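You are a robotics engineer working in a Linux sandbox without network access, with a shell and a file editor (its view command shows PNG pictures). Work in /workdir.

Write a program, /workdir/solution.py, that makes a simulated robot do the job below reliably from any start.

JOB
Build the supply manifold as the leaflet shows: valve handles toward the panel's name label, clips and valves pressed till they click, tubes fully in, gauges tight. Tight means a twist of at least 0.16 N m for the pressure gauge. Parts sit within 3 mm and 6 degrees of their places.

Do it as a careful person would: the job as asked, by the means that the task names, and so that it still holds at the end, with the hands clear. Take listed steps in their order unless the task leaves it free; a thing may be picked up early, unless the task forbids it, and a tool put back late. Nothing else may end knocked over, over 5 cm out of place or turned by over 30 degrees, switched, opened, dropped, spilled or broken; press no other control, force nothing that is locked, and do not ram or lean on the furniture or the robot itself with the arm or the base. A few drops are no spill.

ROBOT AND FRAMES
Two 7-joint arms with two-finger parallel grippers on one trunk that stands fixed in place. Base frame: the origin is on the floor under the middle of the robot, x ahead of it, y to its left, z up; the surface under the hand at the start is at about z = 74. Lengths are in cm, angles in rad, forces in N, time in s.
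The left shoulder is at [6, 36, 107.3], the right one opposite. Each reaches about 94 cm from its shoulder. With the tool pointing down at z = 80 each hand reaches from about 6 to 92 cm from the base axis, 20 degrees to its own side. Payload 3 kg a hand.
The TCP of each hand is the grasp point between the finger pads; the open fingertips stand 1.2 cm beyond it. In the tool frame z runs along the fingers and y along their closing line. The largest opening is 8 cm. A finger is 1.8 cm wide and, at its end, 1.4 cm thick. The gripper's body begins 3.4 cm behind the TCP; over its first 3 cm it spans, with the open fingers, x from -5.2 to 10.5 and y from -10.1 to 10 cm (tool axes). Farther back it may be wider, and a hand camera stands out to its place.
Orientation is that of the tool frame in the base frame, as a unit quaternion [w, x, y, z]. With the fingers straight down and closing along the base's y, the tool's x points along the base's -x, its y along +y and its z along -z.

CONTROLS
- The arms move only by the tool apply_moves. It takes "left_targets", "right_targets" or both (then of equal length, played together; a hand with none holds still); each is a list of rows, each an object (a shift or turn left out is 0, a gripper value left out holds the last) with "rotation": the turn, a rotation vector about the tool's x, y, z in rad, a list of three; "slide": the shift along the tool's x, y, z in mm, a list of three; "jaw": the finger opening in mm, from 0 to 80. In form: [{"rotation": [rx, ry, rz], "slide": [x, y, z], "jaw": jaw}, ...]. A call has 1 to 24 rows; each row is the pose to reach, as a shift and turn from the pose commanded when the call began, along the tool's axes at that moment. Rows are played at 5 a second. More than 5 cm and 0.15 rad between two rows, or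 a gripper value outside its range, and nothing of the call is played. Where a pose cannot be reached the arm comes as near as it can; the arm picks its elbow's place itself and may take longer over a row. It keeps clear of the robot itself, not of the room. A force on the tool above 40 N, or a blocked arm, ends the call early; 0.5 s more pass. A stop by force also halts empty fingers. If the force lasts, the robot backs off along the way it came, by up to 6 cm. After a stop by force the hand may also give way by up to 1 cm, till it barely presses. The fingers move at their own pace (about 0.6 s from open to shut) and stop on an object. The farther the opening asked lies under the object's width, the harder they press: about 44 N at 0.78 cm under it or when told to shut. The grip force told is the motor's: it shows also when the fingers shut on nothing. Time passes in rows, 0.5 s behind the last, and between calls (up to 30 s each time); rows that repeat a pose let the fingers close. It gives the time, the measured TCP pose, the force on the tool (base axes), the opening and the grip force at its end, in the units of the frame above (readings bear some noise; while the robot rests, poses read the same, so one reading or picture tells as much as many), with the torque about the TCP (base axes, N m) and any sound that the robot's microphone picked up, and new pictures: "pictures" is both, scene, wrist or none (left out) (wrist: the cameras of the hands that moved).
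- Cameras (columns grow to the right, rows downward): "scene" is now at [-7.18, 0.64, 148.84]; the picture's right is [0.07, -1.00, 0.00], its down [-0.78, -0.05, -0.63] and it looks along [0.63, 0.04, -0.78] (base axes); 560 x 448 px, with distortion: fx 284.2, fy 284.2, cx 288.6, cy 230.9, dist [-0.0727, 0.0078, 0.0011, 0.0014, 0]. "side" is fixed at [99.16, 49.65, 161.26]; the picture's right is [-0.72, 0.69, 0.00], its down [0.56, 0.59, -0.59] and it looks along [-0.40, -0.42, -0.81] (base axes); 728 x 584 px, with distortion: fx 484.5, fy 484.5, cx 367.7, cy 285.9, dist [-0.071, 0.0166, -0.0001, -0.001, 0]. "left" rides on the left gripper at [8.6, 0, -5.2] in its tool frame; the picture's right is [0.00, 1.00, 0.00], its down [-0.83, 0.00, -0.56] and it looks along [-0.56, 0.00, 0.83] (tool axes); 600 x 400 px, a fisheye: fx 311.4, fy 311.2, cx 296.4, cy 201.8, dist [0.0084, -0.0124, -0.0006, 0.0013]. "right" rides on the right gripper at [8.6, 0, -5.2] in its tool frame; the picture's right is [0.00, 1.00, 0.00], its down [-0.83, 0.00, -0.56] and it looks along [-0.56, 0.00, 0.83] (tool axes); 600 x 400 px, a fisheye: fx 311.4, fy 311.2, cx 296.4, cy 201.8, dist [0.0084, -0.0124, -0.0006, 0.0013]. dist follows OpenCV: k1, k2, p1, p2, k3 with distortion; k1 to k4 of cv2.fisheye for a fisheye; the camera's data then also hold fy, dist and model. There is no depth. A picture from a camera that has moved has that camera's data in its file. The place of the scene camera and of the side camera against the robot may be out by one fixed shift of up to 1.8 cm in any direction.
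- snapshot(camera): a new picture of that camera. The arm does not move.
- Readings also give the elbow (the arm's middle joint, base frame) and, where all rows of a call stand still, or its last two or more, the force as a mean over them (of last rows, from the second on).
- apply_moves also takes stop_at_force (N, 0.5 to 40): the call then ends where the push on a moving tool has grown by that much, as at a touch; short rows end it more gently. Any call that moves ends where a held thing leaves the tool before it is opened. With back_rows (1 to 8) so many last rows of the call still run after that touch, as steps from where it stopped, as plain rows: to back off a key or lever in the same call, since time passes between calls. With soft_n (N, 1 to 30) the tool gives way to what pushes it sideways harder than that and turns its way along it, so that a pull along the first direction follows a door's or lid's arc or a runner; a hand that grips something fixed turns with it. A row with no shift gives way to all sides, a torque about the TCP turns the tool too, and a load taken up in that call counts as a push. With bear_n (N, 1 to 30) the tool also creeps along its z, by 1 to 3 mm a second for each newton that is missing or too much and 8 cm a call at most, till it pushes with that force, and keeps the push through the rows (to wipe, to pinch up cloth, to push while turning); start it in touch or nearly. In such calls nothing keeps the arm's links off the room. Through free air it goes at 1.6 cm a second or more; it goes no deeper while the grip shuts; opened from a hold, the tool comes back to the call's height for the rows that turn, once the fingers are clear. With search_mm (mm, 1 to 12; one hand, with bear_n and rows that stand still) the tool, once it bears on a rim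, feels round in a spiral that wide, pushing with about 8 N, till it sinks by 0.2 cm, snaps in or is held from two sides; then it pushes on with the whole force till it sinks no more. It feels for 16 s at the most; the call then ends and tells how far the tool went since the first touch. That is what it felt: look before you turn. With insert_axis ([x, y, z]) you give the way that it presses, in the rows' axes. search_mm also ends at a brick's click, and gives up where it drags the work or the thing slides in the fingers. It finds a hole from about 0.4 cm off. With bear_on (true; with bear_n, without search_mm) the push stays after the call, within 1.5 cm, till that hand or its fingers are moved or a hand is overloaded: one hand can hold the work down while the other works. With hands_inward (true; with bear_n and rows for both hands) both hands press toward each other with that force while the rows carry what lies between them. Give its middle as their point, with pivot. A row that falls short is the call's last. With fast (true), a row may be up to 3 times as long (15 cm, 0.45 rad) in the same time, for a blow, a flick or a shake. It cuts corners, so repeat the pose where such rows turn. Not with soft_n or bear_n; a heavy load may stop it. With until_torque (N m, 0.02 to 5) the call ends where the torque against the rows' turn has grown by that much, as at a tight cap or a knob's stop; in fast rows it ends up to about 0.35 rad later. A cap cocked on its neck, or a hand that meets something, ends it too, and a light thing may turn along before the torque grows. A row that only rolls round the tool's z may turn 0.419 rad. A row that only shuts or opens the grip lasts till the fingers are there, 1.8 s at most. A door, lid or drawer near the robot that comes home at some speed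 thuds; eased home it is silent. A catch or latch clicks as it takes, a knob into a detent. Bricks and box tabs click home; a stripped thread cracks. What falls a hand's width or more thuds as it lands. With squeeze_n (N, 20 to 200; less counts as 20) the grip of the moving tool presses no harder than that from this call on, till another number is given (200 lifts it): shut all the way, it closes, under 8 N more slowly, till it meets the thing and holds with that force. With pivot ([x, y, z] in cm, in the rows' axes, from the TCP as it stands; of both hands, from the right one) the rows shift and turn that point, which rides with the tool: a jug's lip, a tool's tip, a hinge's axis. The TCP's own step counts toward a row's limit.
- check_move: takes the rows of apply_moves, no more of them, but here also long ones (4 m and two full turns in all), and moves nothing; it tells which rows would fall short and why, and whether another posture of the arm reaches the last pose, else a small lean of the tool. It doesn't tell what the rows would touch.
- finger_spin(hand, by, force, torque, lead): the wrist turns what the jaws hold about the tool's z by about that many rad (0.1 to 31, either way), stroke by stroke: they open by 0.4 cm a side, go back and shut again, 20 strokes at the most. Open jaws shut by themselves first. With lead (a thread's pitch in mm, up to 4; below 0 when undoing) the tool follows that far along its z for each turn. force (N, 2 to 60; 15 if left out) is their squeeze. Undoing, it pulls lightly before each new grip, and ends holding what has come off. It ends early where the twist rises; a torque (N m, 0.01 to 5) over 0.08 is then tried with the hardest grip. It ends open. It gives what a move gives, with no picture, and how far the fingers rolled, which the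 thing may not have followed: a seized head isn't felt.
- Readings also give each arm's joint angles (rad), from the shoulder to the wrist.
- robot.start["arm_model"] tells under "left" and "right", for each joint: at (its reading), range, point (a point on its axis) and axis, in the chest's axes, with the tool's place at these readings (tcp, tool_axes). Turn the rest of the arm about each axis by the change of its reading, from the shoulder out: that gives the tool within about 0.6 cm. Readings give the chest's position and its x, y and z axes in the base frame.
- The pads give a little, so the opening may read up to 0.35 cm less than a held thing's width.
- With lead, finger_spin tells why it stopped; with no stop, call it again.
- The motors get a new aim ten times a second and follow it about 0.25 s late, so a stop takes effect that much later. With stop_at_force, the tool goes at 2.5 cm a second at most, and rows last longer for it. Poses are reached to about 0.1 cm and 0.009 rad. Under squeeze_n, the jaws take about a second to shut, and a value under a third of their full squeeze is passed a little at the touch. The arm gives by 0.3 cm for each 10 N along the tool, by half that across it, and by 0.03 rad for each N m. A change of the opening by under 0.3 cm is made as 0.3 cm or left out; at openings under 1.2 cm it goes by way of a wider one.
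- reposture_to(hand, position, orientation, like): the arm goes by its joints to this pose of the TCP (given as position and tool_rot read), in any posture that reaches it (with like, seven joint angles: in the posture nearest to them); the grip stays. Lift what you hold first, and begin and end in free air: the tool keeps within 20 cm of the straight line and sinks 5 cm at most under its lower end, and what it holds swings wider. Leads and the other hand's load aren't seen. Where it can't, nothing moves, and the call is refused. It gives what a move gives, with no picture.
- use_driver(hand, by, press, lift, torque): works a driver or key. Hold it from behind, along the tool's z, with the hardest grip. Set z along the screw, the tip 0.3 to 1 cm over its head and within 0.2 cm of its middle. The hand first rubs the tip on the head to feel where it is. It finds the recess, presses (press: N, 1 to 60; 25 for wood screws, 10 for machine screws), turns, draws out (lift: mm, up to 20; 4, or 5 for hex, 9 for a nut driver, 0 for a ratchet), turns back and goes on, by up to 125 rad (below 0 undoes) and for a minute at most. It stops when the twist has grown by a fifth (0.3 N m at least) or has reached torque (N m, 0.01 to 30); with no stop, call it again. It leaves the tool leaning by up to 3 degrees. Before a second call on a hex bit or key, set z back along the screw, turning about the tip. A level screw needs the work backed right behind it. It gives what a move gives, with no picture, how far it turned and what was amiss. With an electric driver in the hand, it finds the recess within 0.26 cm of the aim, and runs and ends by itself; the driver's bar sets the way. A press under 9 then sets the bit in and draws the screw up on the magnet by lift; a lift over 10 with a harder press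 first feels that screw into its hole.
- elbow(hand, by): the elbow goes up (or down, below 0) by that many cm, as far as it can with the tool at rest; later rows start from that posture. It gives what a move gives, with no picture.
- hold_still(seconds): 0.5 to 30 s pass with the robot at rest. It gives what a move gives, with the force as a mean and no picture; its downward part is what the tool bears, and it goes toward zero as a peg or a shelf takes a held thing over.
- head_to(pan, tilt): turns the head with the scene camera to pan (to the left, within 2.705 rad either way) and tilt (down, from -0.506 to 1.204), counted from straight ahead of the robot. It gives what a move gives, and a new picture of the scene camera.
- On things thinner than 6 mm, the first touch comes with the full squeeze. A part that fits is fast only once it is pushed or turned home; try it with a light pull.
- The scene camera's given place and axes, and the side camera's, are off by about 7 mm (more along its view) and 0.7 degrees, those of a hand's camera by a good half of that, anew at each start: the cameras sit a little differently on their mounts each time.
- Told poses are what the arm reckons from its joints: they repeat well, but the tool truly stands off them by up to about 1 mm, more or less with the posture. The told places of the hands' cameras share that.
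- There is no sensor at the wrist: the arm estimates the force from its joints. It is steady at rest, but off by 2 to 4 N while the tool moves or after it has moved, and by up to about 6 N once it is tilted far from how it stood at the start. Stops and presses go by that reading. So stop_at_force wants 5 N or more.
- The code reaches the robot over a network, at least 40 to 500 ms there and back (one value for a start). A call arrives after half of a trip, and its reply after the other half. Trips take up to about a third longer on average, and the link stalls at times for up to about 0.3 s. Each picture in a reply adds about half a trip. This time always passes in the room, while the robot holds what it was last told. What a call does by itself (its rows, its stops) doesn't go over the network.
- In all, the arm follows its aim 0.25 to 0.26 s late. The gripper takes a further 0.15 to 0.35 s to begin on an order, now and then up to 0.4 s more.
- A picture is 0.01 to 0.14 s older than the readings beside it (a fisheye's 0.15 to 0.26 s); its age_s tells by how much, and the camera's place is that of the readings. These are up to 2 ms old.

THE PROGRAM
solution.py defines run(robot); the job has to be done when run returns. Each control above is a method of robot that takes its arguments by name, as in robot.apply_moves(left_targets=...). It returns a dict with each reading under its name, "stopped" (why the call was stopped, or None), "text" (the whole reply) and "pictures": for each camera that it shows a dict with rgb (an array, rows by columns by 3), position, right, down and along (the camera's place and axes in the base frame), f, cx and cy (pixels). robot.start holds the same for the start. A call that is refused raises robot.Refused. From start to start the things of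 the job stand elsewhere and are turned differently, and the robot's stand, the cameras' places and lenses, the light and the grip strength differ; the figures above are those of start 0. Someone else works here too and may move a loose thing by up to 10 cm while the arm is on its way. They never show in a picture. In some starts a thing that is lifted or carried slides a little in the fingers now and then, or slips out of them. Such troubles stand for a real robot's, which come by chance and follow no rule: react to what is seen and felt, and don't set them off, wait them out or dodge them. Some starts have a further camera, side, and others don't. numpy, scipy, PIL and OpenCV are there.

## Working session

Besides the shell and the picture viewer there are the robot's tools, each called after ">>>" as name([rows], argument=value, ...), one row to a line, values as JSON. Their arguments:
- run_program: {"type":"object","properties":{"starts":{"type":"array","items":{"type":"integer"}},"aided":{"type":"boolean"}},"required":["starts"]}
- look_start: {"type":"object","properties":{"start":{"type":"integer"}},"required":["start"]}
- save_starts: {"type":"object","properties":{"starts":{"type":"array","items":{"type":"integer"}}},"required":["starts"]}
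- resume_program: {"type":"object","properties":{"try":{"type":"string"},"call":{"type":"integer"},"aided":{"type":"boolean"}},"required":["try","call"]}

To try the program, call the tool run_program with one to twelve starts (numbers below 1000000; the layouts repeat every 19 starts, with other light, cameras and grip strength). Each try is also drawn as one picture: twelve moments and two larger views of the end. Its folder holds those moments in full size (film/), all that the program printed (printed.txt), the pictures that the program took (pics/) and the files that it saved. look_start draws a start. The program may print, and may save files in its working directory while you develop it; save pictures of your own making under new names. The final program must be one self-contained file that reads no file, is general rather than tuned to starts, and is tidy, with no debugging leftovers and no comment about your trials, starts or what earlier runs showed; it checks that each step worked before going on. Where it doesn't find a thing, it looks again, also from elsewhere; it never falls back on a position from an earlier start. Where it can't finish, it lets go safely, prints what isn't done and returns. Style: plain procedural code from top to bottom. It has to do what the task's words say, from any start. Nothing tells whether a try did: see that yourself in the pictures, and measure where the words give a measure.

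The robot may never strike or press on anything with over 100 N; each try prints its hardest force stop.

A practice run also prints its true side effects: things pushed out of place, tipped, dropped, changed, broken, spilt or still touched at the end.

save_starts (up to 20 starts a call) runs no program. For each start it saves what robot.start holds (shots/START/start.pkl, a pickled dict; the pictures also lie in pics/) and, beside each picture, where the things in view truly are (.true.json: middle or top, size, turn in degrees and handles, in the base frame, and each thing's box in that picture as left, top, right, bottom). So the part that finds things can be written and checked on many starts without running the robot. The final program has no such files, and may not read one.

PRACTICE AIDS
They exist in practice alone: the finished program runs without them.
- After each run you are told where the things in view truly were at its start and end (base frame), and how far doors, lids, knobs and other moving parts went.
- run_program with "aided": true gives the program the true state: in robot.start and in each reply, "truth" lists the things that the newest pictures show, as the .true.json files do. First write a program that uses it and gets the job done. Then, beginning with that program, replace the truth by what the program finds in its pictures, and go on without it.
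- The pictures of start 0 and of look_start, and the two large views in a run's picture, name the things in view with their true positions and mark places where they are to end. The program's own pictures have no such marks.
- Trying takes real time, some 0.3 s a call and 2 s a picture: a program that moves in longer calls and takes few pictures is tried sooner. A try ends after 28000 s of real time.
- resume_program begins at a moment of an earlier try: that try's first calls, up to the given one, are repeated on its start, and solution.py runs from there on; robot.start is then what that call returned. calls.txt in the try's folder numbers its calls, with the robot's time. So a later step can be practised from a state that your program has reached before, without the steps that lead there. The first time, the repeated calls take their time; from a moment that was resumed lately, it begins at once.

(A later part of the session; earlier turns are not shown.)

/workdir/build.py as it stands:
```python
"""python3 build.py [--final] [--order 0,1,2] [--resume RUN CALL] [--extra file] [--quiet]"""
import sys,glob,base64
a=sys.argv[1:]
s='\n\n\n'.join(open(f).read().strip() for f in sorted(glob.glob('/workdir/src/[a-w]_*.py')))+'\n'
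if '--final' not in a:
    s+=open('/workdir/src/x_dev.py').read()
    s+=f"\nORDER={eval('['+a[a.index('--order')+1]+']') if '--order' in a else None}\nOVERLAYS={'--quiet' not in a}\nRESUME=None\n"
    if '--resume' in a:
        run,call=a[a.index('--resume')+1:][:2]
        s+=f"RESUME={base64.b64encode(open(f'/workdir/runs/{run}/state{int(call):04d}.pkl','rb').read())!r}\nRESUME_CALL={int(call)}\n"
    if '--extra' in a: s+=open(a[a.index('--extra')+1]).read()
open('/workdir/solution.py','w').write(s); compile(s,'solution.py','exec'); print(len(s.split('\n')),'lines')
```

```bash
cd /workdir && cat src/f_find.py
```

```text
# ---------------------------------------------------------------- finding things

def find_table(view):
    """Finds the green table top in a picture from the head; there are walls at its left and behind it."""
    xs, ys = np.meshgrid(np.arange(15, 150.0), np.arange(-115, 115.0), indexing="ij")
    spots = project(view, np.stack([xs, ys, np.full_like(xs, TABLE)], -1))
    red, green, _ = np.moveaxis(sample(cv2.blur(view.light, (3, 3)), *spots), -1, 0)
    patches = ndimage.label(ndimage.binary_opening((sample(view.shares[..., 0], *spots) > 90) & (green > 1.15 * red)))[0]
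    top = (patches > 0) & (np.bincount(patches.ravel())[patches] > 400)
    if top.sum() < 3000:
        return False
    state.front, state.back = xs[top.sum(1) > 20][0, 0], xs[top].max()
    state.right, state.left = ys[0, top.sum(0) > 20][[0, -1]]
    state.middle = (state.left + state.right) / 2
    state.table = np.array([box(((state.front + state.back) / 2, state.middle, TABLE - 1),
                                (state.back - state.front, state.left - state.right, 2), "green")], SOLID)
    return True


def find_leaflet(view):
    """Finds the white leaflet, which leans back on its stand, in a picture from the head."""
    rim = np.array([(0, side, height) for side in (-21, 21) for height in np.linspace(2, 28, 8)]
                   + [(0, side, height) for side in np.linspace(-19, 19, 10) for height in (0, 30)])
    inward = np.where(np.abs(rim[:, 1:2]) > 20, -np.sign(rim[:, 1:2]) * Y, np.sign(15 - rim[:, 2:]) * Z)
    white = cv2.GaussianBlur(view.shares[..., COLOURS.index("white")], (0, 0), 1)
    spots = shift(*np.meshgrid(np.arange(state.front + 20, state.back - 10), state.middle + np.arange(-40, 41)), TABLE)
    found = []
    for yaw in turn(Z, np.linspace(-0.5, 0.5, 21)):
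        poses = spots.reshape(-1, 4, 4) @ yaw @ turn(Y, LEAN)
        inner, outer = (sample(white, *project(view, place(poses, rim + way * inward))).mean(1) for way in (1, -1.5))
        found.append(((inner - outer).max(), poses[(inner - outer).argmax()]))
    contrast, where = max(found, key=lambda entry: entry[0])
    return [new_thing("leaflet", None, where)] if contrast > 60 else []


VOXEL = 0.4
SIGHTS = [Z] + [(turn(Z, step * math.pi / 3 + lean) @ turn(Y, lean))[:3, 2] for lean in (0.4, 0.7) for step in range(6)]


def evidence(views):
    """For a grid of places over the table, how often the views show each material there."""
    corner = np.array([state.front - 3, state.right, TABLE + VOXEL / 2])
    counts = (155, int((state.left - state.right) / VOXEL), 23)
    grid = (np.float32(corner) + VOXEL * np.stack(np.indices(counts, np.float32), -1)).reshape(-1, counts[2], 3)
    shares = np.zeros((len(COLOURS), len(grid), counts[2]), np.float32)
    for view in views:
        distance = norm(grid[:, 5] - camera_pose(view)[:3, 3])
        free = open_pixels(view)
        near = np.nonzero((distance < 58) & (sample(free, *project(view, grid[:, 5].reshape(counts[:2] + (3,)))).ravel() > 0))[0]
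        shown = view.shares * free[..., None]
        for part in np.array_split(near, 8) if len(near) > 8 else ():
            weight = (30 / np.maximum(distance[part], 25)).astype(np.float32) ** 2
            shares[:, part] += np.moveaxis(sample(shown, *project(view, grid[part])), -1, 0) * weight[:, None]
    seen = shares.sum(0) / 255
    shares /= 255 * (seen + 0.1)
    return SimpleNamespace(corner=corner, shares=shares.reshape(-1, *counts), seen=seen.reshape(counts))


def flat_guesses(volume, kind):
    """Poses at which a wooden slab's rim stands out from the green table, the likeliest first."""
    half = shape_of(kind, None)["solids"]["half"][0]
    green, wood = volume.shares[:2, :, :, int(2 * half[2] / VOXEL)]
    offsets = VOXEL * np.stack(np.mgrid[-55:56, -55:56], -1)
    yaws, scores = turn(Z, np.arange(0, math.pi, 0.04)), []
    for yaw in yaws:
        beyond = (np.abs(offsets @ yaw[:2, :2]) - half[:2]).max(-1)
        kernel = -np.sign(beyond) * (np.abs(beyond) < 1.5)
        scores.append(cv2.filter2D(wood - green, -1, kernel / np.abs(kernel).sum()))
    best, scores = np.argmax(scores, 0), np.max(scores, 0)
    peaks = np.argwhere((scores == ndimage.maximum_filter(scores, 9)) & (scores > 0.15))
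    for cell in sorted(map(tuple, peaks), key=lambda cell: -scores[cell]):
        for flip in ROUND[::12]:
            yield shift(*volume.corner[:2] + VOXEL * np.array(cell), TABLE) @ yaws[best[cell]] @ flip, scores[cell]


def resting_poses(kind):
    """The ways that a thing may stand or lie on the table, on a board, across its edge or on the panel."""
    lying, levels = turn(X, math.pi / 2), (0, BOARD / 2, BOARD, PANEL)
    turns = {"header": turn(X, np.array([0, 0.5, -0.5, math.pi / 2, -math.pi / 2])),
             "clip": [np.eye(4), turn(X, 0.3), turn(Y, 0.5), turn(Y, math.pi / 2)],
             "gauge": [np.eye(4), turn(X, math.pi), lying, turn(X, 1.0)],
             "valve": [np.eye(4), *turn(Y, math.pi / 2) @ turn(Z, np.array([0.5, 0.1, -0.4, -1.0, -1.57]))],
             "tube": [np.eye(4), lying]}[kind]
    lowest = [place(turned, shape_of(kind, "red")["dense"])[:, 2].min() for turned in turns]
    return [moved(turned, (TABLE + level - low) * Z) for turned, low in zip(turns, lowest) for level in levels]


@functools.lru_cache(None)
def signatures(kind, colour):
    """For each resting pose and each material: places round the thing, and the evidence to expect there."""
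    shape, chance, found = shape_of(kind, colour), np.random.default_rng(0), []
    for rest in resting_poses(kind):
        solids, marks = placed(rest, shape["solids"]), {}
        for material in set(solids["colour"]) - {len(COLOURS) - 1}:
            points = surface(solids[solids["colour"] == material], 2 * shape["spacing"])
            points = points[(points[:, 2] > TABLE) & (points[:, 2] < TABLE + 8.5)]
            if len(points):
                points = chance.choice(points, 96) + chance.normal(0, [0.7, 0.7, 0.4], (96, 3)) * shape["spacing"] * 4
                points[:, 2] = TABLE + VOXEL * (np.clip((points[:, 2] - TABLE) // VOXEL, 0, 22) + 0.5)
                first = [cast(solids, points + 40 * sight, np.tile(-sight, (96, 1)))[1] for sight in SIGHTS]
                expected = np.mean([(index >= 0) & (solids["colour"][index] == material) for index in first], 0)
                if expected.std() > 0.08:
                    marks[material] = points, expected.astype(np.float32)
        found.append((rest, marks))
    return found


def agreement(observed, expected):
    """Concordance of each row with the expected values: 1 when alike, 0 when unrelated."""
    mean = observed.mean(1)
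    spread = (observed * observed).mean(1) - mean ** 2 + expected.var() + (mean - expected.mean()) ** 2
    return 2 * (observed @ (expected - expected.mean())) / len(expected) / spread


def guesses(volume, kind, colour, taken):
    """Poses at which the evidence looks like the thing, the likeliest first; `taken` marks places to pass over."""
    size = shape_of(kind, colour)["size"]
    stride = 1 if size < 8 else 2
    yaws = turn(Z, np.linspace(0, 2 * math.pi, math.ceil(6.3 * size), endpoint=False))
    counts = volume.seen.shape
    poses, scores = [], []
    for rest, marks in signatures(kind, colour):
        level = min(int((rest[2, 3] - TABLE) / VOXEL), 22)
        filled = volume.shares[list(marks), :, :, level].sum(0)
        cells = stride * np.argwhere(((filled > 0.45) & ~taken[:, :, level])[::stride, ::stride])
        starts = (cells @ [counts[1] * counts[2], counts[2]])[:, None]
        for yaw in yaws if len(cells) else ():
            score = 0
            for material, (points, expected) in marks.items():
                steps = np.rint((place(yaw, points) - volume.corner * Z) / VOXEL).astype(int)
                steps = steps @ [counts[1] * counts[2], counts[2], 1]
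                score = score + agreement(volume.shares[material].take(starts + steps, mode="clip"), expected) / len(marks)
            best = np.argsort(-score)[:60]
            poses.append(moved(yaw @ rest, np.pad(volume.corner[:2] + VOXEL * cells[best], ((0, 0), (0, 1)))))
            scores.append(score[best])
    if not poses:
        return
    poses, scores = np.concatenate(poses), np.concatenate(scores)
    order = np.argsort(-scores)[:(scores > 0.2).sum()]
    poses, scores, twins = poses[order], scores[order], combinations(either_way_up(kind), SYMMETRIES[kind])
    while len(poses):
        yield poses[0], scores[0]
        near = np.nonzero(norm(poses[:, :3, 3] - poses[0, :3, 3]) < max(1.6, size / 4))[0]
        alike = np.einsum("nij,sij->ns", poses[near, :3, :3], (poses[0] @ twins)[:, :3, :3]).max(1) > 2.6
        poses, scores = np.delete(poses, near[alike], 0), np.delete(scores, near[alike])


def best_views(views, thing, count):
    """The nearest views that have the thing in sight."""
    points = place(thing.pose, thing.points[::7])
    worth = [in_sight(view, points).mean() / norm(view.told[:3, 3] - thing.pose[:3, 3]) for view in views]
    return [views[index] for index in np.argsort(worth)[::-1][:count] if worth[index] > 0]


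def standing():
    """The known things that no hand carries."""
    return [thing for thing in state.things if not among(thing, [hold.thing for hold in state.holds.values()])]


def neighbours(thing, reach=12):
    return [other for other in standing()
            if other is not thing and norm(other.pose[:3, 3] - thing.pose[:3, 3]) < thing.size + other.size + reach]


def overlap(thing, other):
    """How deep two things reach into each other."""
    if norm(other.pose[:3, 3] - thing.pose[:3, 3]) > thing.size + other.size:
        return 0.0
    points = np.concatenate([thing.points, thing.solids["pose"][:, :3, 3]])
    return -distance_to(placed(other.pose, other.solids), place(thing.pose, points)).min()


def perched(thing, other):
    """Whether a part stands upright on the panel's pins, or on what is mounted."""
    return (other.mounted or other.kind == "panel") and abs(thing.pose[2, 2]) > 0.98 and thing.pose[2, 3] > TABLE + 6


def flat_prior(thing, give=3.0):
    """The prior of a panel or a board: it lies flat on the table."""
    flat = shift(*thing.pose[:2, 3], TABLE) @ turn(Z, math.atan2(thing.pose[1, 0], thing.pose[0, 0]))
    return prior(thing, flat, flat, [give, give, 0.03, 0.001, 0.001, give / 12])


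def swing_to(axis, goal):
    """The least turn that takes an axis to a direction."""
    across = np.cross(axis, goal)
    return spin(unit(across) * math.atan2(norm(across), axis @ goal))


def levelled(thing, where):
    """The turn nearest to `where` in which a part rests on level ground."""
    turned = pose(rotation=where[:3, :3])
    axis = turned[:3, 2] if thing.kind in ("valve", "tube", "gauge") else turned[:3, np.abs(turned[2, :3]).argmax()]
    if abs(axis[2]) > 0.75 or thing.kind in ("clip", "header"):
        return swing_to(axis, np.sign(axis[2]) * Z) @ turned
    return turned if thing.kind == "gauge" else swing_to(axis, unit(axis * [1, 1, 0])) @ turned


def resting_prior(thing, give=0.5):
    """The prior of a loose part; where the ground under it is level, it rests squarely on that."""
    points, centre = place(thing.pose, thing.dense), thing.pose[:3, 3]
    under = floor_map()[cells_of(points)]
    if under.max() > TABLE + PANEL + 0.3:
        return prior(thing, thing.pose, shift(*centre), [give, give, 0.1] + [0.05] * 3)
    leaning = any(other.kind in PARTS and overlap(thing, other) > -0.15 for other in neighbours(thing, 0))
    if leaning or under[norm(points[:, :2] - centre[:2]) < 0.5].min() < under.max() - 0.05 and not on_peg(thing):
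        lifted = moved(thing.pose, Z * np.clip((under - points[:, 2]).max() - 0.1, 0, 0.3))
        return prior(thing, lifted, shift(*centre), [give, give, 0.2] + [0.15] * 3)
    turned, ground = levelled(thing, thing.pose), TABLE + BOARD if on_peg(thing) else under.max()
    body = thing.dense[thing.dense[:, 1] > -1.4] if thing.kind == "valve" else thing.dense
    flat = moved(turned, np.append(centre[:2], ground - place(turned, body)[:, 2].min()))
    if thing.kind in ("valve", "tube", "gauge") and abs(flat[2, 2]) < 0.75:
        return prior(thing, flat, frame(flat[:3, 3], Z, flat[:3, 2]), [give, give, 0.04, 0.3, 0.02, 0.2])
    return prior(thing, flat, shift(*flat[:3, 3]), [give, give, 0.02, 0.004, 0.004, 0.2])


def on_peg(thing):
    upright = thing.kind in ("valve", "tube", "gauge") and abs(thing.pose[2, 2]) > 0.95
    return upright and any(norm(peg - thing.pose[:2, 3]) < 0.6 for peg in state.pegs)


def floor_map():
    """The height of what the parts lie on."""
    return height_map([thing for thing in state.things if thing.kind in PARTS and not thing.mounted])


def mark_pegs():
    """Enters the boards' pegs in the ground; the parts that stand on them tell which way round a board lies."""
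    tubes = [thing.pose[:2, 3] for thing in state.things if thing.kind == "tube"]
    for board in (thing for thing in state.things if thing.kind == "board" and tubes):
        ways = [place(board.pose, PEGS * [across, along, 1])[:, :2] for across in (1, -1) for along in (1, -1)]
        state.pegs += list(max(ways, key=lambda pegs: (cdist(pegs, tubes) < 0.8).sum()))
    for peg in state.pegs:
        points = surface(np.array([rod((*peg, TABLE + BOARD), 0.65, 2 * PEG)], SOLID), CELL / 2)
        np.maximum.at(state.ground, cells_of(points), points[:, 2].astype(np.float32))


def settle(views, thing, reaches):
    """Fits one thing to the views and notes how well they bear it out."""
    views = best_views(views, thing, 8)
    nudges = [view.nudge for view in views]
    flat = [flat_prior(thing)] if thing.kind in ("panel", "board") else []
    thing.support, thing.border = support(refine(views, [thing], neighbours(thing), reaches, flat))
    for view, nudge in zip(views, nudges):
        view.nudge = nudge


def occupied(volume):
    """The voxels that known things fill."""
    taken = np.zeros(volume.seen.shape, bool)
    for thing in state.things:
        cells = np.rint((place(thing.pose, thing.dense) - volume.corner) / VOXEL).astype(int)
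        taken[tuple(cells[((cells >= 0) & (cells < taken.shape)).all(1)].T)] = True
    return ndimage.binary_fill_holes(ndimage.binary_dilation(taken)) | cloth(volume)[..., None]


def cloth(volume):
    """Where the red rag lies: red that is broader than any part."""
    red = (volume.shares[COLOURS.index("red"), :, :, 1:6].mean(2) > 0.4).astype(np.uint8)
    return cv2.dilate(cv2.erode(cv2.morphologyEx(red, cv2.MORPH_CLOSE, disc(2)), disc(8)), disc(15)) > 0


def mark_cloth(volume):
    spots = volume.corner[:2] + VOXEL * np.argwhere(cloth(volume))
    covered = np.zeros(CELLS, np.uint8)
    covered[cells_of(spots)] = 1
    state.ground = np.maximum(state.ground, cv2.dilate(covered, disc(2)) * np.float32(TABLE + 5))


def find(volume, views, kind, wanted, hints=()):
    """Adds things of a kind to the known things: at most `wanted` of each colour. `hints` are poses to try first."""
    reaches = (7, 5, 3, 3, 2) if kind in PARTS else (14, 10, 7, 4, 3)
    taken, tried = occupied(volume), []
    for colour, count in wanted.items():
        offered = guesses(volume, kind, colour, taken) if kind in PARTS else flat_guesses(volume, kind)
        for where, score in itertools.chain(((hint, 0.3) for hint in hints), itertools.islice(offered, 12 + 8 * count)):
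            sure = pick_apart([thing for thing in tried if thing.support > SURE and thing.colour == colour], wanted)
            if len(sure) == count and score < 0.85 * min(other.score for other in sure):
                break
            thing = new_thing(kind, colour, where)
            settle(views, thing, reaches)
            thing.score = score
            if kind in REVERSIBLE and thing.pose[2, 2] < 0:
                thing.pose = thing.pose @ FLIP
            solid = [other for other in state.things if not perched(thing, other)]
            if thing.support > LIKELY and all(overlap(thing, other) < 0.5 for other in solid):
                tried.append(thing)
    state.things += pick_apart(tried, wanted)


SURE, LIKELY = 0.55, 0.35


def pick_apart(things, wanted):
    """The best borne out of the things that do not claim the same place."""
    kept = []
    for thing in sorted(things, key=lambda thing: -thing.support - 0.3 * thing.score):
        if (sum(other.colour == thing.colour for other in kept) < wanted[thing.colour]
                and all(overlap(thing, other) < 0.4 for other in kept)):
            kept.append(thing)
    return kept
```

```bash
cd /workdir && export OMP_NUM_THREADS=1 OPENBLAS_NUM_THREADS=1 && (NOTOUR=1 python3 mock.py 8 17 > a.txt 2>&1 & NOTOUR=1 python3 mock.py 9 18 > b.txt 2>&1; wait); cat a.txt b.txt | cut -c1-600; python3 build.py --quiet
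```

```text
8 88s t978 rep34/10 wall3.1 ap3.1 room0.05 cL6/0 tR9/15>(48,36) tL11/0>(48,-26) tL10/0>(63,36) vR12/8>(48,-60) cR13/15h1.3>(56,11) vR7/16h1.9 tR10/0>(48,14) vR8/9h1.8 tR11/0>(63,14) vR12/15>(48,-28) vL7/4h3.6
17 100s t910 rep38/13 wall3.4 ap3.5 room0.06 hL10/0 vR9/25h2.9 vL12/12>(67,36) vL6/4h3.6 vL13/17h1.4>(31,-1) vL9/25h1.9 vL10/15h1.3
9 72s t1057 rep52/28 wall3.1 ap4.8 room0.09 hL6/0>(52,-10) cR6/0 vR8/21>(58,-59) tR9/30>(58,36) gR10/30h2.0>(52,-10) vL6/8h2.5 tL10/0>(72,38) vL7/5h3.5 vR7/3h2.8 vR7/6h2.7 vR8/7h2.0
18 89s t959 rep22/6 wall11.7 ap2.7 room0.19 cL7/0>(61,17) cR7/30h2.7 vL7/45h3.6 tR11/15>(46,-44) tL10/0>(52,20) vL7/3h2.9 vR7/12h3.3 vL9/1h2.6 tR11/0>(52,20) vR10/3h1.3
2506 lines
```

>>> run_program(starts=[407,408,414,416,417,400,402,405,411,412,413,415], aided=true)

```text
start 407: the program ran to its end; ended at 1942 s after 877 calls; force stops 0; side effects: none; picture: runs/021_start407/film.png
truly, at the start (base frame, cm): manifold panel middle [57.3, -7.1, 77.4], turned 1.0 degrees; red ended header middle [52.8, 28.6, 77.5], turned -9.0 degrees; red tube middle [45.5, 17.3, 78.6], turned -97.0 degrees; red tube middle [52.5, 16.5, 78.6], turned -97.0 degrees; red tube middle [59.4, 15.6, 78.6], turned -97.0 degrees; blue ended header middle [57.0, -51.8, 77.5], turned 0.0 degrees; blue tube middle [46.5, -39.0, 78.6], turned -90.0 degrees; blue tube middle [53.5, -39.0, 78.6], turned -90.0 degrees; blue tube middle [60.5, -39.0, 78.6], turned -90.0 degrees; red handled valve middle [41.7, 12.0, 76.1], turned 163.0 degrees; red handled valve middle [52.5, 22.5, 77.8], turned -97.0 degrees; red handled valve middle [59.5, 21.7, 77.8], turned -97.0 degrees; pressure gauge middle [65.5, 21.5, 77.0], turned -102.0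 degrees; bracket clip middle [52.5, 6.5, 74.9], turned 86.0 degrees; bracket clip middle [65.7, 11.3, 75.5], turned 27.0 degrees; blue handled valve middle [40.9, -40.6, 75.4], turned -3.0 degrees
truly, at the end (base frame, cm): manifold panel middle [57.3, -7.1, 77.4], turned 1.0 degrees; red ended header middle [57.1, -2.1, 79.4], turned 1.0 degrees; red tube middle [54.2, -2.1, 88.0], turned -44.0 degrees; red tube middle [48.8, -2.2, 88.0], turned -34.0 degrees; red tube middle [59.5, -2.0, 88.0], turned -67.0 degrees; blue ended header middle [57.3, -10.9, 79.4], turned 1.0 degrees; blue tube middle [48.9, -11.0, 88.0], turned 67.0 degrees; blue tube middle [54.3, -10.9, 88.0], turned 8.0 degrees; blue tube middle [59.7, -10.9, 88.0], turned 69.0 degrees; red handled valve middle [48.8, -2.9, 83.2], turned 2.0 degrees; red handled valve middle [54.2, -2.8, 83.3], turned 2.0 degrees; red handled valve middle [59.6, -2.7, 83.2], turned 1.0 degrees; pressure gauge middle [65.3, -10.8, 82.3], turned -177.0 degrees; bracket clip middle [69.6, -10.7, 80.4], turned -179.0 degrees; bracket clip middle [45.0, -2.4, 80.4], turned 1.0 degrees; blue handled valve middle [48.9, -11.7, 83.3], turned 0.0 degrees
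The manifold is built.
clock 1942.3 cpu 134 MB 351

start 408: the program ran to its end; ended at 2124 s after 1163 calls; force stops 0; side effects: none; picture: runs/021_start408/film.png
truly, at the start (base frame, cm): manifold panel middle [68.5, -12.5, 77.4], turned -89.0 degrees; red ended header middle [69.1, 29.2, 77.5], turned -1.0 degrees; red tube middle [58.3, 16.7, 78.6], turned -91.0 degrees; red tube middle [65.3, 16.5, 78.6], turned -91.0 degrees; red tube middle [72.3, 16.3, 78.6], turned -91.0 degrees; blue ended header middle [67.0, -51.8, 77.5], turned 0.0 degrees; blue tube middle [56.5, -39.0, 78.6], turned -90.0 degrees; blue tube middle [63.5, -39.0, 78.6], turned -90.0 degrees; blue tube middle [70.5, -39.0, 78.6], turned -90.0 degrees; red handled valve middle [51.5, 16.2, 75.2], turned 173.0 degrees; red handled valve middle [64.8, 22.5, 77.8], turned -91.0 degrees; red handled valve middle [75.4, 22.6, 76.2], turned 161.0 degrees; pressure gauge middle [81.3, 15.6, 77.0], turned 155.0 degrees; bracket clip middle [64.9, 9.4, 75.5], turned 162.0 degrees; bracket clip middle [75.0, 7.3, 75.0], turned 88.0 degrees; blue handled valve middle [50.2, -45.9, 75.6], turned -124.0 degrees
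truly, at the end (base frame, cm): manifold panel middle [68.5, -12.5, 77.4], turned -89.0 degrees; red ended header middle [73.4, -12.5, 79.4], turned -89.0 degrees; red tube middle [73.5, -14.9, 88.0], turned 156.0 degrees; red tube middle [73.4, -9.5, 88.0], turned 19.0 degrees; red tube middle [73.3, -4.1, 88.0], turned -142.0 degrees; blue ended header middle [64.6, -12.6, 79.4], turned -89.0 degrees; blue tube middle [64.6, -9.7, 88.0], turned -51.0 degrees; blue tube middle [64.5, -4.3, 88.0], turned 22.0 degrees; blue tube middle [64.6, -15.0, 88.0], turned -113.0 degrees; red handled valve middle [72.7, -4.1, 83.2], turned -88.0 degrees; red handled valve middle [72.8, -14.9, 83.2], turned -89.0 degrees; red handled valve middle [72.8, -9.5, 83.2], turned -89.0 degrees; pressure gauge middle [73.6, -20.5, 82.3], turned 80.0 degrees; bracket clip middle [73.7, -24.6, 80.4], turned 91.0 degrees; bracket clip middle [73.3, -0.2, 80.4], turned 90.0 degrees; blue handled valve middle [63.9, -9.6, 83.3], turned -90.0 degrees
Setback: the right hand did not get to its aim (stopped in row 8 (right hand): the force on the tool changed by as much as was asked; the commanded pose now lies on the row's line, as far along as the tool got)
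Setback: the left hand did not get to its aim (stopped in row 6 (left hand): the held thing left the tool; the commanded pose is now the measured one)
Setback: the valve does not click, so it has to be turned over
Setback: the right hand did not get to its aim (stopped in row 9 (right hand): the force on the tool changed by as much as was asked; the commanded pose now lies on the row's line, as far along as the tool got)
Setback: the valve is not gripped in a way that suits its place
Setback: the valve is not gripped in a way that suits its place
The manifold is built.
clock 2124.2 cpu 164 MB 361

start 414: the program ran to its end; ended at 1842 s after 821 calls; force stops 0; side effects: none; picture: runs/021_start414/film.png
truly, at the start (base frame, cm): manifold panel middle [51.2, -13.2, 77.4], turned 175.0 degrees; red ended header middle [53.3, 36.9, 77.5], turned -9.0 degrees; red tube middle [40.8, 26.0, 78.6], turned -99.0 degrees; red tube middle [47.7, 24.9, 78.6], turned -99.0 degrees; red tube middle [54.6, 23.7, 78.6], turned -99.0 degrees; blue ended header middle [52.6, -48.3, 77.5], turned 1.0 degrees; blue tube middle [41.9, -35.7, 78.6], turned -89.0 degrees; blue tube middle [48.9, -35.6, 78.6], turned -89.0 degrees; blue tube middle [55.9, -35.5, 78.6], turned -89.0 degrees; red handled valve middle [39.6, 32.5, 76.3], turned -55.0 degrees; red handled valve middle [37.4, 21.5, 76.1], turned -160.0 degrees; red handled valve middle [67.7, 25.5, 75.4], turned 176.0 degrees; pressure gauge middle [63.4, 19.0, 77.0], turned 12.0 degrees; bracket clip middle [45.7, 19.5, 75.5], turned -145.0 degrees; bracket clip middle [60.9, 28.3, 75.5], turned 1.0 degrees; blue handled valve middle [36.8, -41.5, 75.4], turned -4.0 degrees
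truly, at the end (base frame, cm): manifold panel middle [51.2, -13.2, 77.4], turned 175.0 degrees; red ended header middle [50.6, -18.1, 79.4], turned 175.0 degrees; red tube middle [53.6, -18.4, 88.0], turned -143.0 degrees; red tube middle [59.0, -18.9, 88.0], turned 156.0 degrees; red tube middle [48.2, -17.9, 88.0], turned -50.0 degrees; blue ended header middle [51.5, -9.3, 79.4], turned 175.0 degrees; blue tube middle [42.9, 7.4, 77.8], turned -43.0 degrees; blue tube middle [58.1, 6.0, 77.8], turned 46.0 degrees; blue tube middle [55.9, -35.4, 78.6], turned -89.0 degrees; red handled valve middle [53.7, -17.8, 83.3], turned 175.0 degrees; red handled valve middle [48.3, -17.3, 83.3], turned 175.0 degrees; red handled valve middle [59.0, -18.3, 83.2], turned 176.0 degrees; pressure gauge middle [42.7, -17.4, 82.3], turned -137.0 degrees; bracket clip middle [39.4, -8.3, 80.4], turned 175.0 degrees; bracket clip middle [38.6, -17.1, 80.4], turned 175.0 degrees; blue handled valve middle [36.8, -41.5, 75.4], turned 152.0 degrees
Setback: no clear way for the right hand
Setback: the left hand did not get to its aim (stopped in row 5 (left hand): the held thing left the tool; the commanded pose is now the measured one)
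Setback: the valve does not click, so it has to be turned over
Setback: the valve does not click, so it has to be turned over
Setback: no clear way for the right hand
Setback: no clear way for the right hand
Setback: no clear way for the right hand
Setback: no clear way for the right hand
Setback: no clear way for the right hand
Setback: no clear way for the right hand
Setback: no clear way for the right hand
Setback: no clear way for the right hand
Setback: no clear way for the right hand
Setback: no clear way for the right hand
Setback: no clear way for the right hand
Setback: no clear way for the right hand
Not mounted: blue valve, blue valve, blue tube, blue tube, blue tube
clock 1841.9 cpu 419 MB 350

start 416: the program ran to its end; ended at 1937 s after 903 calls; force stops 0; side effects: none; picture: runs/021_start416/film.png
truly, at the start (base frame, cm): manifold panel middle [49.0, 2.7, 77.4], turned -89.0 degrees; red ended header middle [47.7, 46.3, 77.5], turned 175.0 degrees; red tube middle [37.8, 37.0, 78.6], turned -95.0 degrees; red tube middle [44.8, 36.4, 78.6], turned -95.0 degrees; red tube middle [51.7, 35.8, 78.6], turned -95.0 degrees; blue ended header middle [46.3, -39.7, 77.5], turned -3.0 degrees; blue tube middle [36.5, -26.3, 78.6], turned -93.0 degrees; blue tube middle [43.5, -26.7, 78.6], turned -93.0 degrees; blue tube middle [50.5, -27.1, 78.6], turned -93.0 degrees; red handled valve middle [48.3, 53.4, 75.4], turned -83.0 degrees; red handled valve middle [47.6, 41.5, 76.3], turned 179.0 degrees; red handled valve middle [33.8, 37.1, 76.1], turned 64.0 degrees; pressure gauge middle [59.2, 36.4, 77.0], turned -78.0 degrees; bracket clip middle [43.2, 28.6, 75.5], turned 102.0 degrees; bracket clip middle [56.6, 29.9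, 75.5], turned -59.0 degrees; blue handled valve middle [31.0, -24.5, 75.4], turned -9.0 degrees
truly, at the end (base frame, cm): manifold panel middle [49.0, 2.7, 77.4], turned -89.0 degrees; red ended header middle [54.1, 2.6, 79.4], turned -89.0 degrees; red tube middle [54.0, 5.6, 88.0], turned -38.0 degrees; red tube middle [54.1, 0.2, 88.0], turned 8.0 degrees; red tube middle [53.9, 11.0, 88.0], turned 124.0 degrees; blue ended header middle [45.2, 2.7, 79.4], turned -89.0 degrees; blue tube middle [45.1, 5.7, 88.0], turned 125.0 degrees; blue tube middle [45.0, 11.1, 88.0], turned 1.0 degrees; blue tube middle [45.2, 0.3, 88.0], turned 80.0 degrees; red handled valve middle [53.4, 5.6, 83.3], turned -89.0 degrees; red handled valve middle [53.3, 11.0, 83.3], turned -89.0 degrees; red handled valve middle [53.4, 0.2, 83.3], turned -89.0 degrees; pressure gauge middle [45.2, -5.3, 82.3], turned 179.0 degrees; bracket clip middle [53.9, 14.9, 80.4], turned 91.0 degrees; bracket clip middle [54.1, -9.5, 80.4], turned -89.0 degrees; blue handled valve middle [44.4, 11.1, 83.3], turned -88.0 degrees
Setback: the valve does not click, so it has to be turned over
The manifold is built.
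clock 1937.0 cpu 192 MB 342

start 417: the program ran to its end; ended at 1835 s after 940 calls; force stops 1, the hardest at 40 N; side effects: none; picture: runs/021_start417/film.png
truly, at the start (base frame, cm): manifold panel middle [56.1, -1.0, 77.4], turned -8.0 degrees; red ended header middle [56.9, 47.1, 77.3], turned -12.0 degrees; red tube middle [48.2, 30.3, 78.6], turned -94.0 degrees; red tube middle [55.2, 29.8, 78.6], turned -94.0 degrees; red tube middle [62.1, 29.3, 78.6], turned -94.0 degrees; blue ended header middle [55.8, -39.8, 77.5], turned -2.0 degrees; blue tube middle [45.7, -26.7, 78.6], turned -92.0 degrees; blue tube middle [52.7, -26.9, 78.6], turned -92.0 degrees; blue tube middle [59.7, -27.1, 78.6], turned -92.0 degrees; red handled valve middle [53.7, 37.9, 76.3], turned -75.0 degrees; red handled valve middle [54.8, 24.4, 76.1], turned -50.0 degrees; red handled valve middle [62.0, 35.3, 77.8], turned -94.0 degrees; pressure gauge middle [70.0, 33.2, 77.0], turned -94.0 degrees; bracket clip middle [69.4, 22.9, 75.5], turned -84.0 degrees; bracket clip middle [41.8, 30.1, 74.9], turned -178.0 degrees; blue handled valve middle [40.6, -19.1, 75.4], turned -27.0 degrees
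truly, at the end (base frame, cm): manifold panel middle [56.1, -1.0, 77.4], turned -8.0 degrees; red ended header middle [56.6, 4.0, 79.4], turned -8.0 degrees; red tube middle [53.7, 4.4, 88.0], turned -10.0 degrees; red tube middle [59.0, 3.6, 88.0], turned -76.0 degrees; red tube middle [48.3, 5.1, 88.0], turned -138.0 degrees; blue ended header middle [55.5, -4.7, 79.4], turned -8.0 degrees; blue tube middle [47.2, -3.6, 88.0], turned -81.0 degrees; blue tube middle [52.6, -4.2, 88.0], turned 118.0 degrees; blue tube middle [57.9, -5.1, 88.0], turned -55.0 degrees; red handled valve middle [53.6, 3.7, 83.3], turned -8.0 degrees; red handled valve middle [48.2, 4.5, 83.3], turned -9.0 degrees; red handled valve middle [58.9, 3.0, 83.3], turned -7.0 degrees; pressure gauge middle [64.6, 2.9, 82.3], turned -51.0 degrees; bracket clip middle [43.5, -3.1, 80.4], turned -8.0 degrees; bracket clip middle [67.6, -6.4, 80.4], turned -8.0 degrees; blue handled valve middle [52.5, -4.9, 83.3], turned -8.0 degrees
Setback: the clip does not click, so it has to be turned over
Setback: the valve does not click, so it has to be turned over
Setback: the valve is not gripped in a way that suits its place
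Setback: the valve is not gripped in a way that suits its place
Setback: the valve is not gripped in a way that suits its place
The manifold is built.
clock 1834.6 cpu 177 MB 346

start 400: the program ran to its end; ended at 2254 s after 980 calls; force stops 0; side effects: none; picture: runs/021_start400/film.png
truly, at the start (base frame, cm): manifold panel middle [56.9, -2.8, 77.4], turned 5.0 degrees; red ended header middle [55.2, 42.8, 77.5], turned 148.0 degrees; red tube middle [46.3, 29.8, 78.6], turned -103.0 degrees; red tube middle [53.1, 28.2, 78.6], turned -103.0 degrees; red tube middle [59.9, 26.6, 78.6], turned -103.0 degrees; blue ended header middle [54.1, -42.9, 77.5], turned -8.0 degrees; blue tube middle [45.4, -28.7, 78.6], turned -98.0 degrees; blue tube middle [52.4, -29.7, 78.6], turned -98.0 degrees; blue tube middle [59.3, -30.7, 78.6], turned -98.0 degrees; red handled valve middle [42.2, 36.5, 75.4], turned -116.0 degrees; red handled valve middle [43.9, 21.9, 75.8], turned -87.0 degrees; red handled valve middle [57.2, 20.6, 76.1], turned 1.0 degrees; pressure gauge middle [63.0, 30.7, 77.0], turned 76.0 degrees; bracket clip middle [72.3, 30.4, 75.5], turned -147.0 degrees; bracket clip middle [64.3, 19.5, 75.5], turned -27.0 degrees; blue handled valve middle [49.6, -23.1, 76.1], turned -19.0 degrees
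truly, at the end (base frame, cm): manifold panel middle [56.6, -2.7, 77.4], turned 6.0 degrees; red ended header middle [56.1, 2.3, 79.4], turned 6.0 degrees; red tube middle [53.1, 2.0, 88.0], turned -126.0 degrees; red tube middle [47.7, 1.5, 88.0], turned -34.0 degrees; red tube middle [58.5, 2.6, 88.0], turned 59.0 degrees; blue ended header middle [56.9, -6.5, 79.4], turned 6.0 degrees; blue tube middle [48.5, -7.3, 88.0], turned -77.0 degrees; blue tube middle [59.3, -6.2, 88.0], turned -102.0 degrees; blue tube middle [53.9, -6.8, 88.0], turned 42.0 degrees; red handled valve middle [47.8, 0.8, 83.2], turned 6.0 degrees; red handled valve middle [58.5, 1.9, 83.3], turned 5.0 degrees; red handled valve middle [53.2, 1.4, 83.3], turned 7.0 degrees; pressure gauge middle [64.0, 3.1, 82.3], turned -95.0 degrees; bracket clip middle [68.2, 3.6, 80.4], turned -174.0 degrees; bracket clip middle [43.9, 1.1, 80.4], turned -175.0 degrees; blue handled valve middle [48.6, -8.0, 83.3], turned 5.0 degrees
Setback: the clip does not click, so it has to be turned over
Setback: a gauge is no longer where it was
Setback: the valve does not click, so it has to be turned over
Setback: a tube is no longer where it was
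The manifold is built.
clock 2253.3 cpu 138 MB 347

start 402: the program ran to its end; ended at 1531 s after 778 calls; force stops 0; side effects: none; picture: runs/021_start402/film.png
truly, at the start (base frame, cm): manifold panel middle [58.2, 2.9, 77.4], turned -90.0 degrees; red ended header middle [59.7, 47.2, 77.5], turned 8.0 degrees; red tube middle [46.3, 34.7, 78.6], turned -94.0 degrees; red tube middle [53.2, 34.2, 78.6], turned -94.0 degrees; red tube middle [60.2, 33.7, 78.6], turned -94.0 degrees; blue ended header middle [57.0, -36.8, 77.5], turned 0.0 degrees; blue tube middle [46.5, -24.0, 78.6], turned -90.0 degrees; blue tube middle [53.5, -24.0, 78.6], turned -90.0 degrees; blue tube middle [60.5, -24.0, 78.6], turned -90.0 degrees; red handled valve middle [40.7, 34.7, 75.4], turned 15.0 degrees; red handled valve middle [53.0, 40.2, 77.8], turned -94.0 degrees; red handled valve middle [60.0, 39.7, 77.8], turned -94.0 degrees; pressure gauge middle [71.7, 38.0, 77.0], turned 85.0 degrees; bracket clip middle [46.5, 26.0, 75.3], turned 144.0 degrees; bracket clip middle [68.5, 30.1, 75.5], turned 120.0 degrees; blue handled valve middle [42.4, -30.8, 76.1], turned -72.0 degrees
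truly, at the end (base frame, cm): manifold panel middle [57.4, 3.2, 77.4], turned -91.0 degrees; red ended header middle [62.4, 3.0, 79.4], turned -91.0 degrees; red tube middle [62.5, 11.4, 88.0], turned -43.0 degrees; red tube middle [62.4, 6.0, 88.0], turned 73.0 degrees; red tube middle [62.3, 0.6, 88.0], turned 65.0 degrees; blue ended header middle [53.5, 3.3, 79.4], turned -91.0 degrees; blue tube middle [53.7, 11.6, 88.0], turned -27.0 degrees; blue tube middle [53.6, 6.2, 88.0], turned -160.0 degrees; blue tube middle [53.4, 0.9, 88.0], turned -81.0 degrees; red handled valve middle [61.9, 11.4, 83.3], turned -91.0 degrees; red handled valve middle [61.8, 6.0, 83.2], turned -91.0 degrees; red handled valve middle [61.7, 0.6, 83.2], turned -90.0 degrees; pressure gauge middle [53.3, -4.7, 82.3], turned -137.0 degrees; bracket clip middle [53.3, -8.9, 80.4], turned 88.0 degrees; bracket clip middle [62.7, 15.3, 80.4], turned 87.0 degrees; blue handled valve middle [53.1, 11.7, 83.3], turned -91.0 degrees
Setback: the right hand did not get to its aim (stopped in row 4 (right hand): the held thing left the tool; the commanded pose is now the measured one)
The manifold is built.
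clock 1531.1 cpu 109 MB 349

start 405: the program ran to its end; ended at 1760 s after 835 calls; force stops 0; side effects: none; picture: runs/021_start405/film.png
truly, at the start (base frame, cm): manifold panel middle [51.9, 9.7, 77.4], turned 166.0 degrees; red ended header middle [51.6, 51.4, 77.5], turned -2.0 degrees; red tube middle [40.6, 39.1, 78.6], turned -92.0 degrees; red tube middle [47.6, 38.8, 78.6], turned -92.0 degrees; red tube middle [54.6, 38.5, 78.6], turned -92.0 degrees; blue ended header middle [51.7, -32.3, 77.5], turned 0.0 degrees; blue tube middle [41.1, -19.6, 78.6], turned -90.0 degrees; blue tube middle [48.1, -19.5, 78.6], turned -90.0 degrees; blue tube middle [55.1, -19.5, 78.6], turned -90.0 degrees; red handled valve middle [33.9, 45.0, 75.2], turned -173.0 degrees; red handled valve middle [33.9, 38.8, 75.5], turned 156.0 degrees; red handled valve middle [51.8, 44.4, 76.1], turned 30.0 degrees; pressure gauge middle [63.8, 45.2, 77.0], turned 33.0 degrees; bracket clip middle [43.9, 33.7, 75.5], turned -92.0 degrees; bracket clip middle [56.2, 33.2, 75.5], turned 148.0 degrees; blue handled valve middle [59.3, -25.2, 76.1], turned -76.0 degrees
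truly, at the end (base frame, cm): manifold panel middle [51.9, 9.8, 77.4], turned 166.0 degrees; red ended header middle [50.5, 5.0, 79.4], turned 165.0 degrees; red tube middle [53.4, 4.2, 88.0], turned -60.0 degrees; red tube middle [58.7, 2.9, 88.0], turned -84.0 degrees; red tube middle [48.2, 5.6, 88.0], turned 96.0 degrees; blue ended header middle [52.8, 13.6, 79.4], turned 165.0 degrees; blue tube middle [50.4, 14.2, 88.0], turned 24.0 degrees; blue tube middle [55.7, 12.8, 88.0], turned -69.0 degrees; blue tube middle [60.9, 11.5, 88.0], turned -30.0 degrees; red handled valve middle [58.8, 3.5, 83.2], turned 166.0 degrees; red handled valve middle [53.6, 4.9, 83.2], turned 167.0 degrees; red handled valve middle [48.4, 6.2, 83.3], turned 166.0 degrees; pressure gauge middle [42.8, 7.0, 82.3], turned -140.0 degrees; bracket clip middle [38.8, 8.0, 80.4], turned -14.0 degrees; bracket clip middle [62.4, 1.9, 80.4], turned 165.0 degrees; blue handled valve middle [50.6, 14.8, 83.3], turned 166.0 degrees
Setback: a tube is no longer where it was
Setback: no clear way for the right hand
The manifold is built.
clock 1759.7 cpu 194 MB 347

start 411: the program ran to its end; ended at 2269 s after 1000 calls; force stops 1, the hardest at 40 N; side effects: none; picture: runs/021_start411/film.png
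truly, at the start (base frame, cm): manifold panel middle [62.1, -0.6, 77.4], turned 179.0 degrees; red ended header middle [61.0, 48.1, 77.5], turned 1.0 degrees; red tube middle [50.8, 35.1, 78.6], turned -89.0 degrees; red tube middle [57.8, 35.2, 78.6], turned -87.0 degrees; red tube middle [64.8, 35.4, 78.6], turned -89.0 degrees; blue ended header middle [62.0, -36.8, 77.5], turned 0.0 degrees; blue tube middle [51.5, -24.0, 78.6], turned -90.0 degrees; blue tube middle [58.5, -24.0, 78.6], turned -90.0 degrees; blue tube middle [65.5, -24.0, 78.6], turned -90.0 degrees; red handled valve middle [48.8, 30.8, 76.1], turned 168.0 degrees; red handled valve middle [70.7, 40.2, 76.2], turned -77.0 degrees; red handled valve middle [57.9, 38.3, 76.1], turned -112.0 degrees; pressure gauge middle [84.0, 34.1, 76.1], turned -140.0 degrees; bracket clip middle [55.4, 22.5, 74.6], turned 103.0 degrees; bracket clip middle [65.4, 30.2, 75.5], turned -89.0 degrees; blue handled valve middle [46.1, -29.3, 75.8], turned 168.0 degrees
truly, at the end (base frame, cm): manifold panel middle [62.1, -0.7, 77.4], turned 179.0 degrees; red ended header middle [62.0, -5.7, 79.4], turned 179.0 degrees; red tube middle [70.4, -5.9, 88.0], turned -87.0 degrees; red tube middle [59.6, -5.7, 88.0], turned -112.0 degrees; red tube middle [65.0, -5.8, 88.0], turned -25.0 degrees; blue ended header middle [62.2, 3.2, 79.4], turned 179.0 degrees; blue tube middle [51.5, -24.0, 78.6], turned -90.0 degrees; blue tube middle [51.0, 20.3, 77.8], turned -75.0 degrees; blue tube middle [66.5, 19.4, 77.8], turned 61.0 degrees; red handled valve middle [65.0, -5.1, 83.3], turned -180.0 degrees; red handled valve middle [59.6, -5.0, 83.3], turned 180.0 degrees; red handled valve middle [70.4, -5.2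, 83.3], turned 179.0 degrees; pressure gauge middle [54.2, 3.3, 82.3], turned -51.0 degrees; bracket clip middle [74.2, -5.9, 80.4], turned -1.0 degrees; bracket clip middle [49.8, -5.4, 80.4], turned 179.0 degrees; blue handled valve middle [59.8, 3.8, 83.3], turned -180.0 degrees
Setback: the right hand did not get to its aim (stopped in row 3 (right hand): the held thing left the tool; the commanded pose is now the measured one)
Setback: the right hand did not get to its aim (stopped in row 5 (right hand): the held thing left the tool; the commanded pose is now the measured one)
Setback: the right hand did not get to its aim (stopped in row 10 (right hand): the held thing left the tool; the commanded pose is now the measured one)
Setback: found no valve that can be taken
Setback: found no valve that can be taken
Setback: found no valve that can be taken
Setback: found no valve that can be taken
Setback: found no valve that can be taken
Setback: found no valve that can be taken
Setback: found no valve that can be taken
Setback: found no valve that can be taken
Setback: found no valve that can be taken
Setback: found no valve that can be taken
Setback: found no valve that can be taken
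Not mounted: blue valve, blue tube, blue tube, blue tube
clock 2268.6 cpu 203 MB 349

start 412: the program ran to its end; ended at 1524 s after 816 calls; force stops 0; side effects: none; picture: runs/021_start412/film.png
truly, at the start (base frame, cm): manifold panel middle [65.7, 7.6, 77.4], turned 179.0 degrees; red ended header middle [73.5, 47.7, 77.5], turned -4.0 degrees; red tube middle [56.5, 32.0, 78.6], turned -90.0 degrees; red tube middle [63.5, 32.0, 78.6], turned -90.0 degrees; red tube middle [70.5, 32.0, 78.6], turned -90.0 degrees; blue ended header middle [63.0, -40.1, 77.5], turned 161.0 degrees; blue tube middle [55.4, -26.5, 78.6], turned -88.0 degrees; blue tube middle [62.4, -26.2, 78.6], turned -88.0 degrees; blue tube middle [69.4, -25.9, 78.6], turned -88.0 degrees; red handled valve middle [83.8, 39.4, 75.5], turned -1.0 degrees; red handled valve middle [77.1, 32.2, 76.1], turned -30.0 degrees; red handled valve middle [69.2, 37.3, 76.3], turned -114.0 degrees; pressure gauge middle [85.3, 15.1, 76.1], turned 18.0 degrees; bracket clip middle [63.7, 23.4, 75.3], turned -71.0 degrees; bracket clip middle [50.6, 34.9, 75.1], turned 148.0 degrees; blue handled valve middle [55.0, -32.5, 77.8], turned -88.0 degrees
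truly, at the end (base frame, cm): manifold panel middle [65.7, 7.6, 77.4], turned 179.0 degrees; red ended header middle [65.6, 2.5, 79.4], turned 179.0 degrees; red tube middle [73.9, 2.4, 88.0], turned 55.0 degrees; red tube middle [68.5, 2.5, 88.0], turned -103.0 degrees; red tube middle [63.1, 2.6, 88.0], turned 145.0 degrees; blue ended header middle [65.7, 11.4, 79.4], turned 179.0 degrees; blue tube middle [74.0, 11.2, 88.0], turned -84.0 degrees; blue tube middle [68.6, 11.3, 88.0], turned -124.0 degrees; blue tube middle [63.3, 11.4, 88.0], turned 23.0 degrees; red handled valve middle [74.0, 3.0, 83.2], turned 178.0 degrees; red handled valve middle [63.2, 3.2, 83.2], turned 178.0 degrees; red handled valve middle [68.6, 3.1, 83.2], turned 179.0 degrees; pressure gauge middle [57.6, 2.7, 82.3], turned 78.0 degrees; bracket clip middle [78.0, 11.1, 80.4], turned 178.0 degrees; bracket clip middle [53.6, 11.6, 80.4], turned 179.0 degrees; blue handled valve middle [74.1, 11.8, 83.3], turned 178.0 degrees
Setback: a gauge is no longer where it was
The manifold is built.
clock 1524.3 cpu 106 MB 349

start 413: the program ran to its end; ended at 1775 s after 898 calls; force stops 0; side effects: none; picture: runs/021_start413/film.png
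truly, at the start (base frame, cm): manifold panel middle [61.7, -6.7, 77.4], turned 4.0 degrees; red ended header middle [60.1, 28.8, 77.5], turned 2.0 degrees; red tube middle [50.0, 15.6, 78.6], turned -88.0 degrees; red tube middle [57.0, 15.8, 78.6], turned -88.0 degrees; red tube middle [64.0, 16.1, 78.6], turned -88.0 degrees; blue ended header middle [62.0, -51.8, 77.5], turned 0.0 degrees; blue tube middle [51.5, -39.0, 78.6], turned -90.0 degrees; blue tube middle [58.5, -39.0, 78.6], turned -90.0 degrees; blue tube middle [65.5, -39.0, 78.6], turned -90.0 degrees; red handled valve middle [45.3, 20.7, 76.1], turned -101.0 degrees; red handled valve middle [56.1, 21.8, 77.8], turned -88.0 degrees; red handled valve middle [69.3, 12.5, 76.1], turned 151.0 degrees; pressure gauge middle [47.8, 8.4, 77.0], turned 142.0 degrees; bracket clip middle [75.2, 10.2, 75.5], turned -12.0 degrees; bracket clip middle [61.1, 8.4, 75.5], turned -129.0 degrees; blue handled valve middle [65.4, -32.2, 76.1], turned 36.0 degrees
truly, at the end (base frame, cm): manifold panel middle [61.7, -6.7, 77.4], turned 4.0 degrees; red ended header middle [61.3, -1.7, 79.4], turned 4.0 degrees; red tube middle [58.3, -1.9, 88.0], turned -110.0 degrees; red tube middle [52.9, -2.2, 88.0], turned 68.0 degrees; red tube middle [63.7, -1.6, 88.0], turned -108.0 degrees; blue ended header middle [61.9, -10.5, 79.4], turned 4.0 degrees; blue tube middle [53.4, -11.0, 88.0], turned -52.0 degrees; blue tube middle [58.8, -10.7, 88.0], turned -52.0 degrees; blue tube middle [64.2, -10.4, 88.0], turned -41.0 degrees; red handled valve middle [58.4, -2.6, 83.2], turned 3.0 degrees; red handled valve middle [63.8, -2.2, 83.2], turned 5.0 degrees; red handled valve middle [52.9, -2.9, 83.3], turned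 0.0 degrees; pressure gauge middle [69.9, -10.0, 82.3], turned 75.0 degrees; bracket clip middle [49.8, -11.3, 80.4], turned 4.0 degrees; bracket clip middle [74.1, -9.7, 80.4], turned 4.0 degrees; blue handled valve middle [58.9, -11.3, 83.3], turned 4.0 degrees
Setback: the right hand did not get to its aim (stopped in row 8 (right hand): the held thing left the tool; the commanded pose is now the measured one)
Setback: the right hand did not get to its aim (stopped in row 7 (right hand): the held thing left the tool; the commanded pose is now the measured one)
Setback: the left hand did not get to its aim (stopped in row 7 (left hand): the held thing left the tool; the commanded pose is now the measured one)
Setback: the right hand did not get to its aim (stopped in row 4 (right hand): the held thing left the tool; the commanded pose is now the measured one)
The manifold is built.
clock 1774.5 cpu 133 MB 353

start 415: the program ran to its end; ended at 1681 s after 878 calls; force stops 0; side effects: none; picture: runs/021_start415/film.png
truly, at the start (base frame, cm): manifold panel middle [66.5, 9.6, 77.4], turned -92.0 degrees; red ended header middle [60.5, 54.3, 77.4], turned 172.0 degrees; red tube middle [51.8, 37.4, 78.6], turned -89.0 degrees; red tube middle [58.8, 37.5, 78.6], turned -89.0 degrees; red tube middle [65.8, 37.6, 78.6], turned -89.0 degrees; blue ended header middle [55.6, -35.3, 77.5], turned 172.0 degrees; blue tube middle [51.2, -19.6, 78.6], turned -87.0 degrees; blue tube middle [58.2, -19.2, 78.6], turned -87.0 degrees; blue tube middle [65.2, -18.8, 78.6], turned -87.0 degrees; red handled valve middle [68.1, 46.4, 76.1], turned -86.0 degrees; red handled valve middle [76.3, 37.9, 76.1], turned 174.0 degrees; red handled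 valve middle [47.4, 38.0, 76.1], turned -102.0 degrees; pressure gauge middle [76.1, 44.9, 77.0], turned 62.0 degrees; bracket clip middle [49.5, 27.9, 74.6], turned 79.0 degrees; bracket clip middle [69.2, 30.2, 75.5], turned 75.0 degrees; blue handled valve middle [56.0, -26.7, 76.1], turned -132.0 degrees
truly, at the end (base frame, cm): manifold panel middle [66.5, 9.6, 77.4], turned -92.0 degrees; red ended header middle [71.5, 9.4, 79.4], turned -92.0 degrees; red tube middle [71.7, 17.8, 88.0], turned -145.0 degrees; red tube middle [71.5, 12.4, 88.0], turned -124.0 degrees; red tube middle [71.4, 7.0, 88.0], turned -159.0 degrees; blue ended header middle [62.7, 9.7, 79.4], turned -92.0 degrees; blue tube middle [62.8, 12.6, 88.0], turned -22.0 degrees; blue tube middle [63.0, 18.0, 88.0], turned 128.0 degrees; blue tube middle [62.5, 7.3, 88.0], turned -130.0 degrees; red handled valve middle [70.7, 7.0, 83.3], turned -91.0 degrees; red handled valve middle [70.9, 12.4, 83.3], turned -91.0 degrees; red handled valve middle [71.1, 17.8, 83.2], turned -92.0 degrees; pressure gauge middle [71.2, 1.4, 82.3], turned 57.0 degrees; bracket clip middle [63.1, 21.9, 80.4], turned -93.0 degrees; bracket clip middle [71.9, 21.6, 80.4], turned 87.0 degrees; blue handled valve middle [62.1, 12.7, 83.3], turned -92.0 degrees
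Setback: the right hand did not get to its aim (stopped in row 4 (right hand): the held thing left the tool; the commanded pose is now the measured one)
Setback: the right hand did not get to its aim (stopped in row 8 (right hand): the held thing left the tool; the commanded pose is now the measured one)
Setback: the left hand did not get to its aim (stopped in row 4 (left hand): the held thing left the tool; the commanded pose is now the measured one)
The manifold is built.
clock 1680.8 cpu 143 MB 349
```

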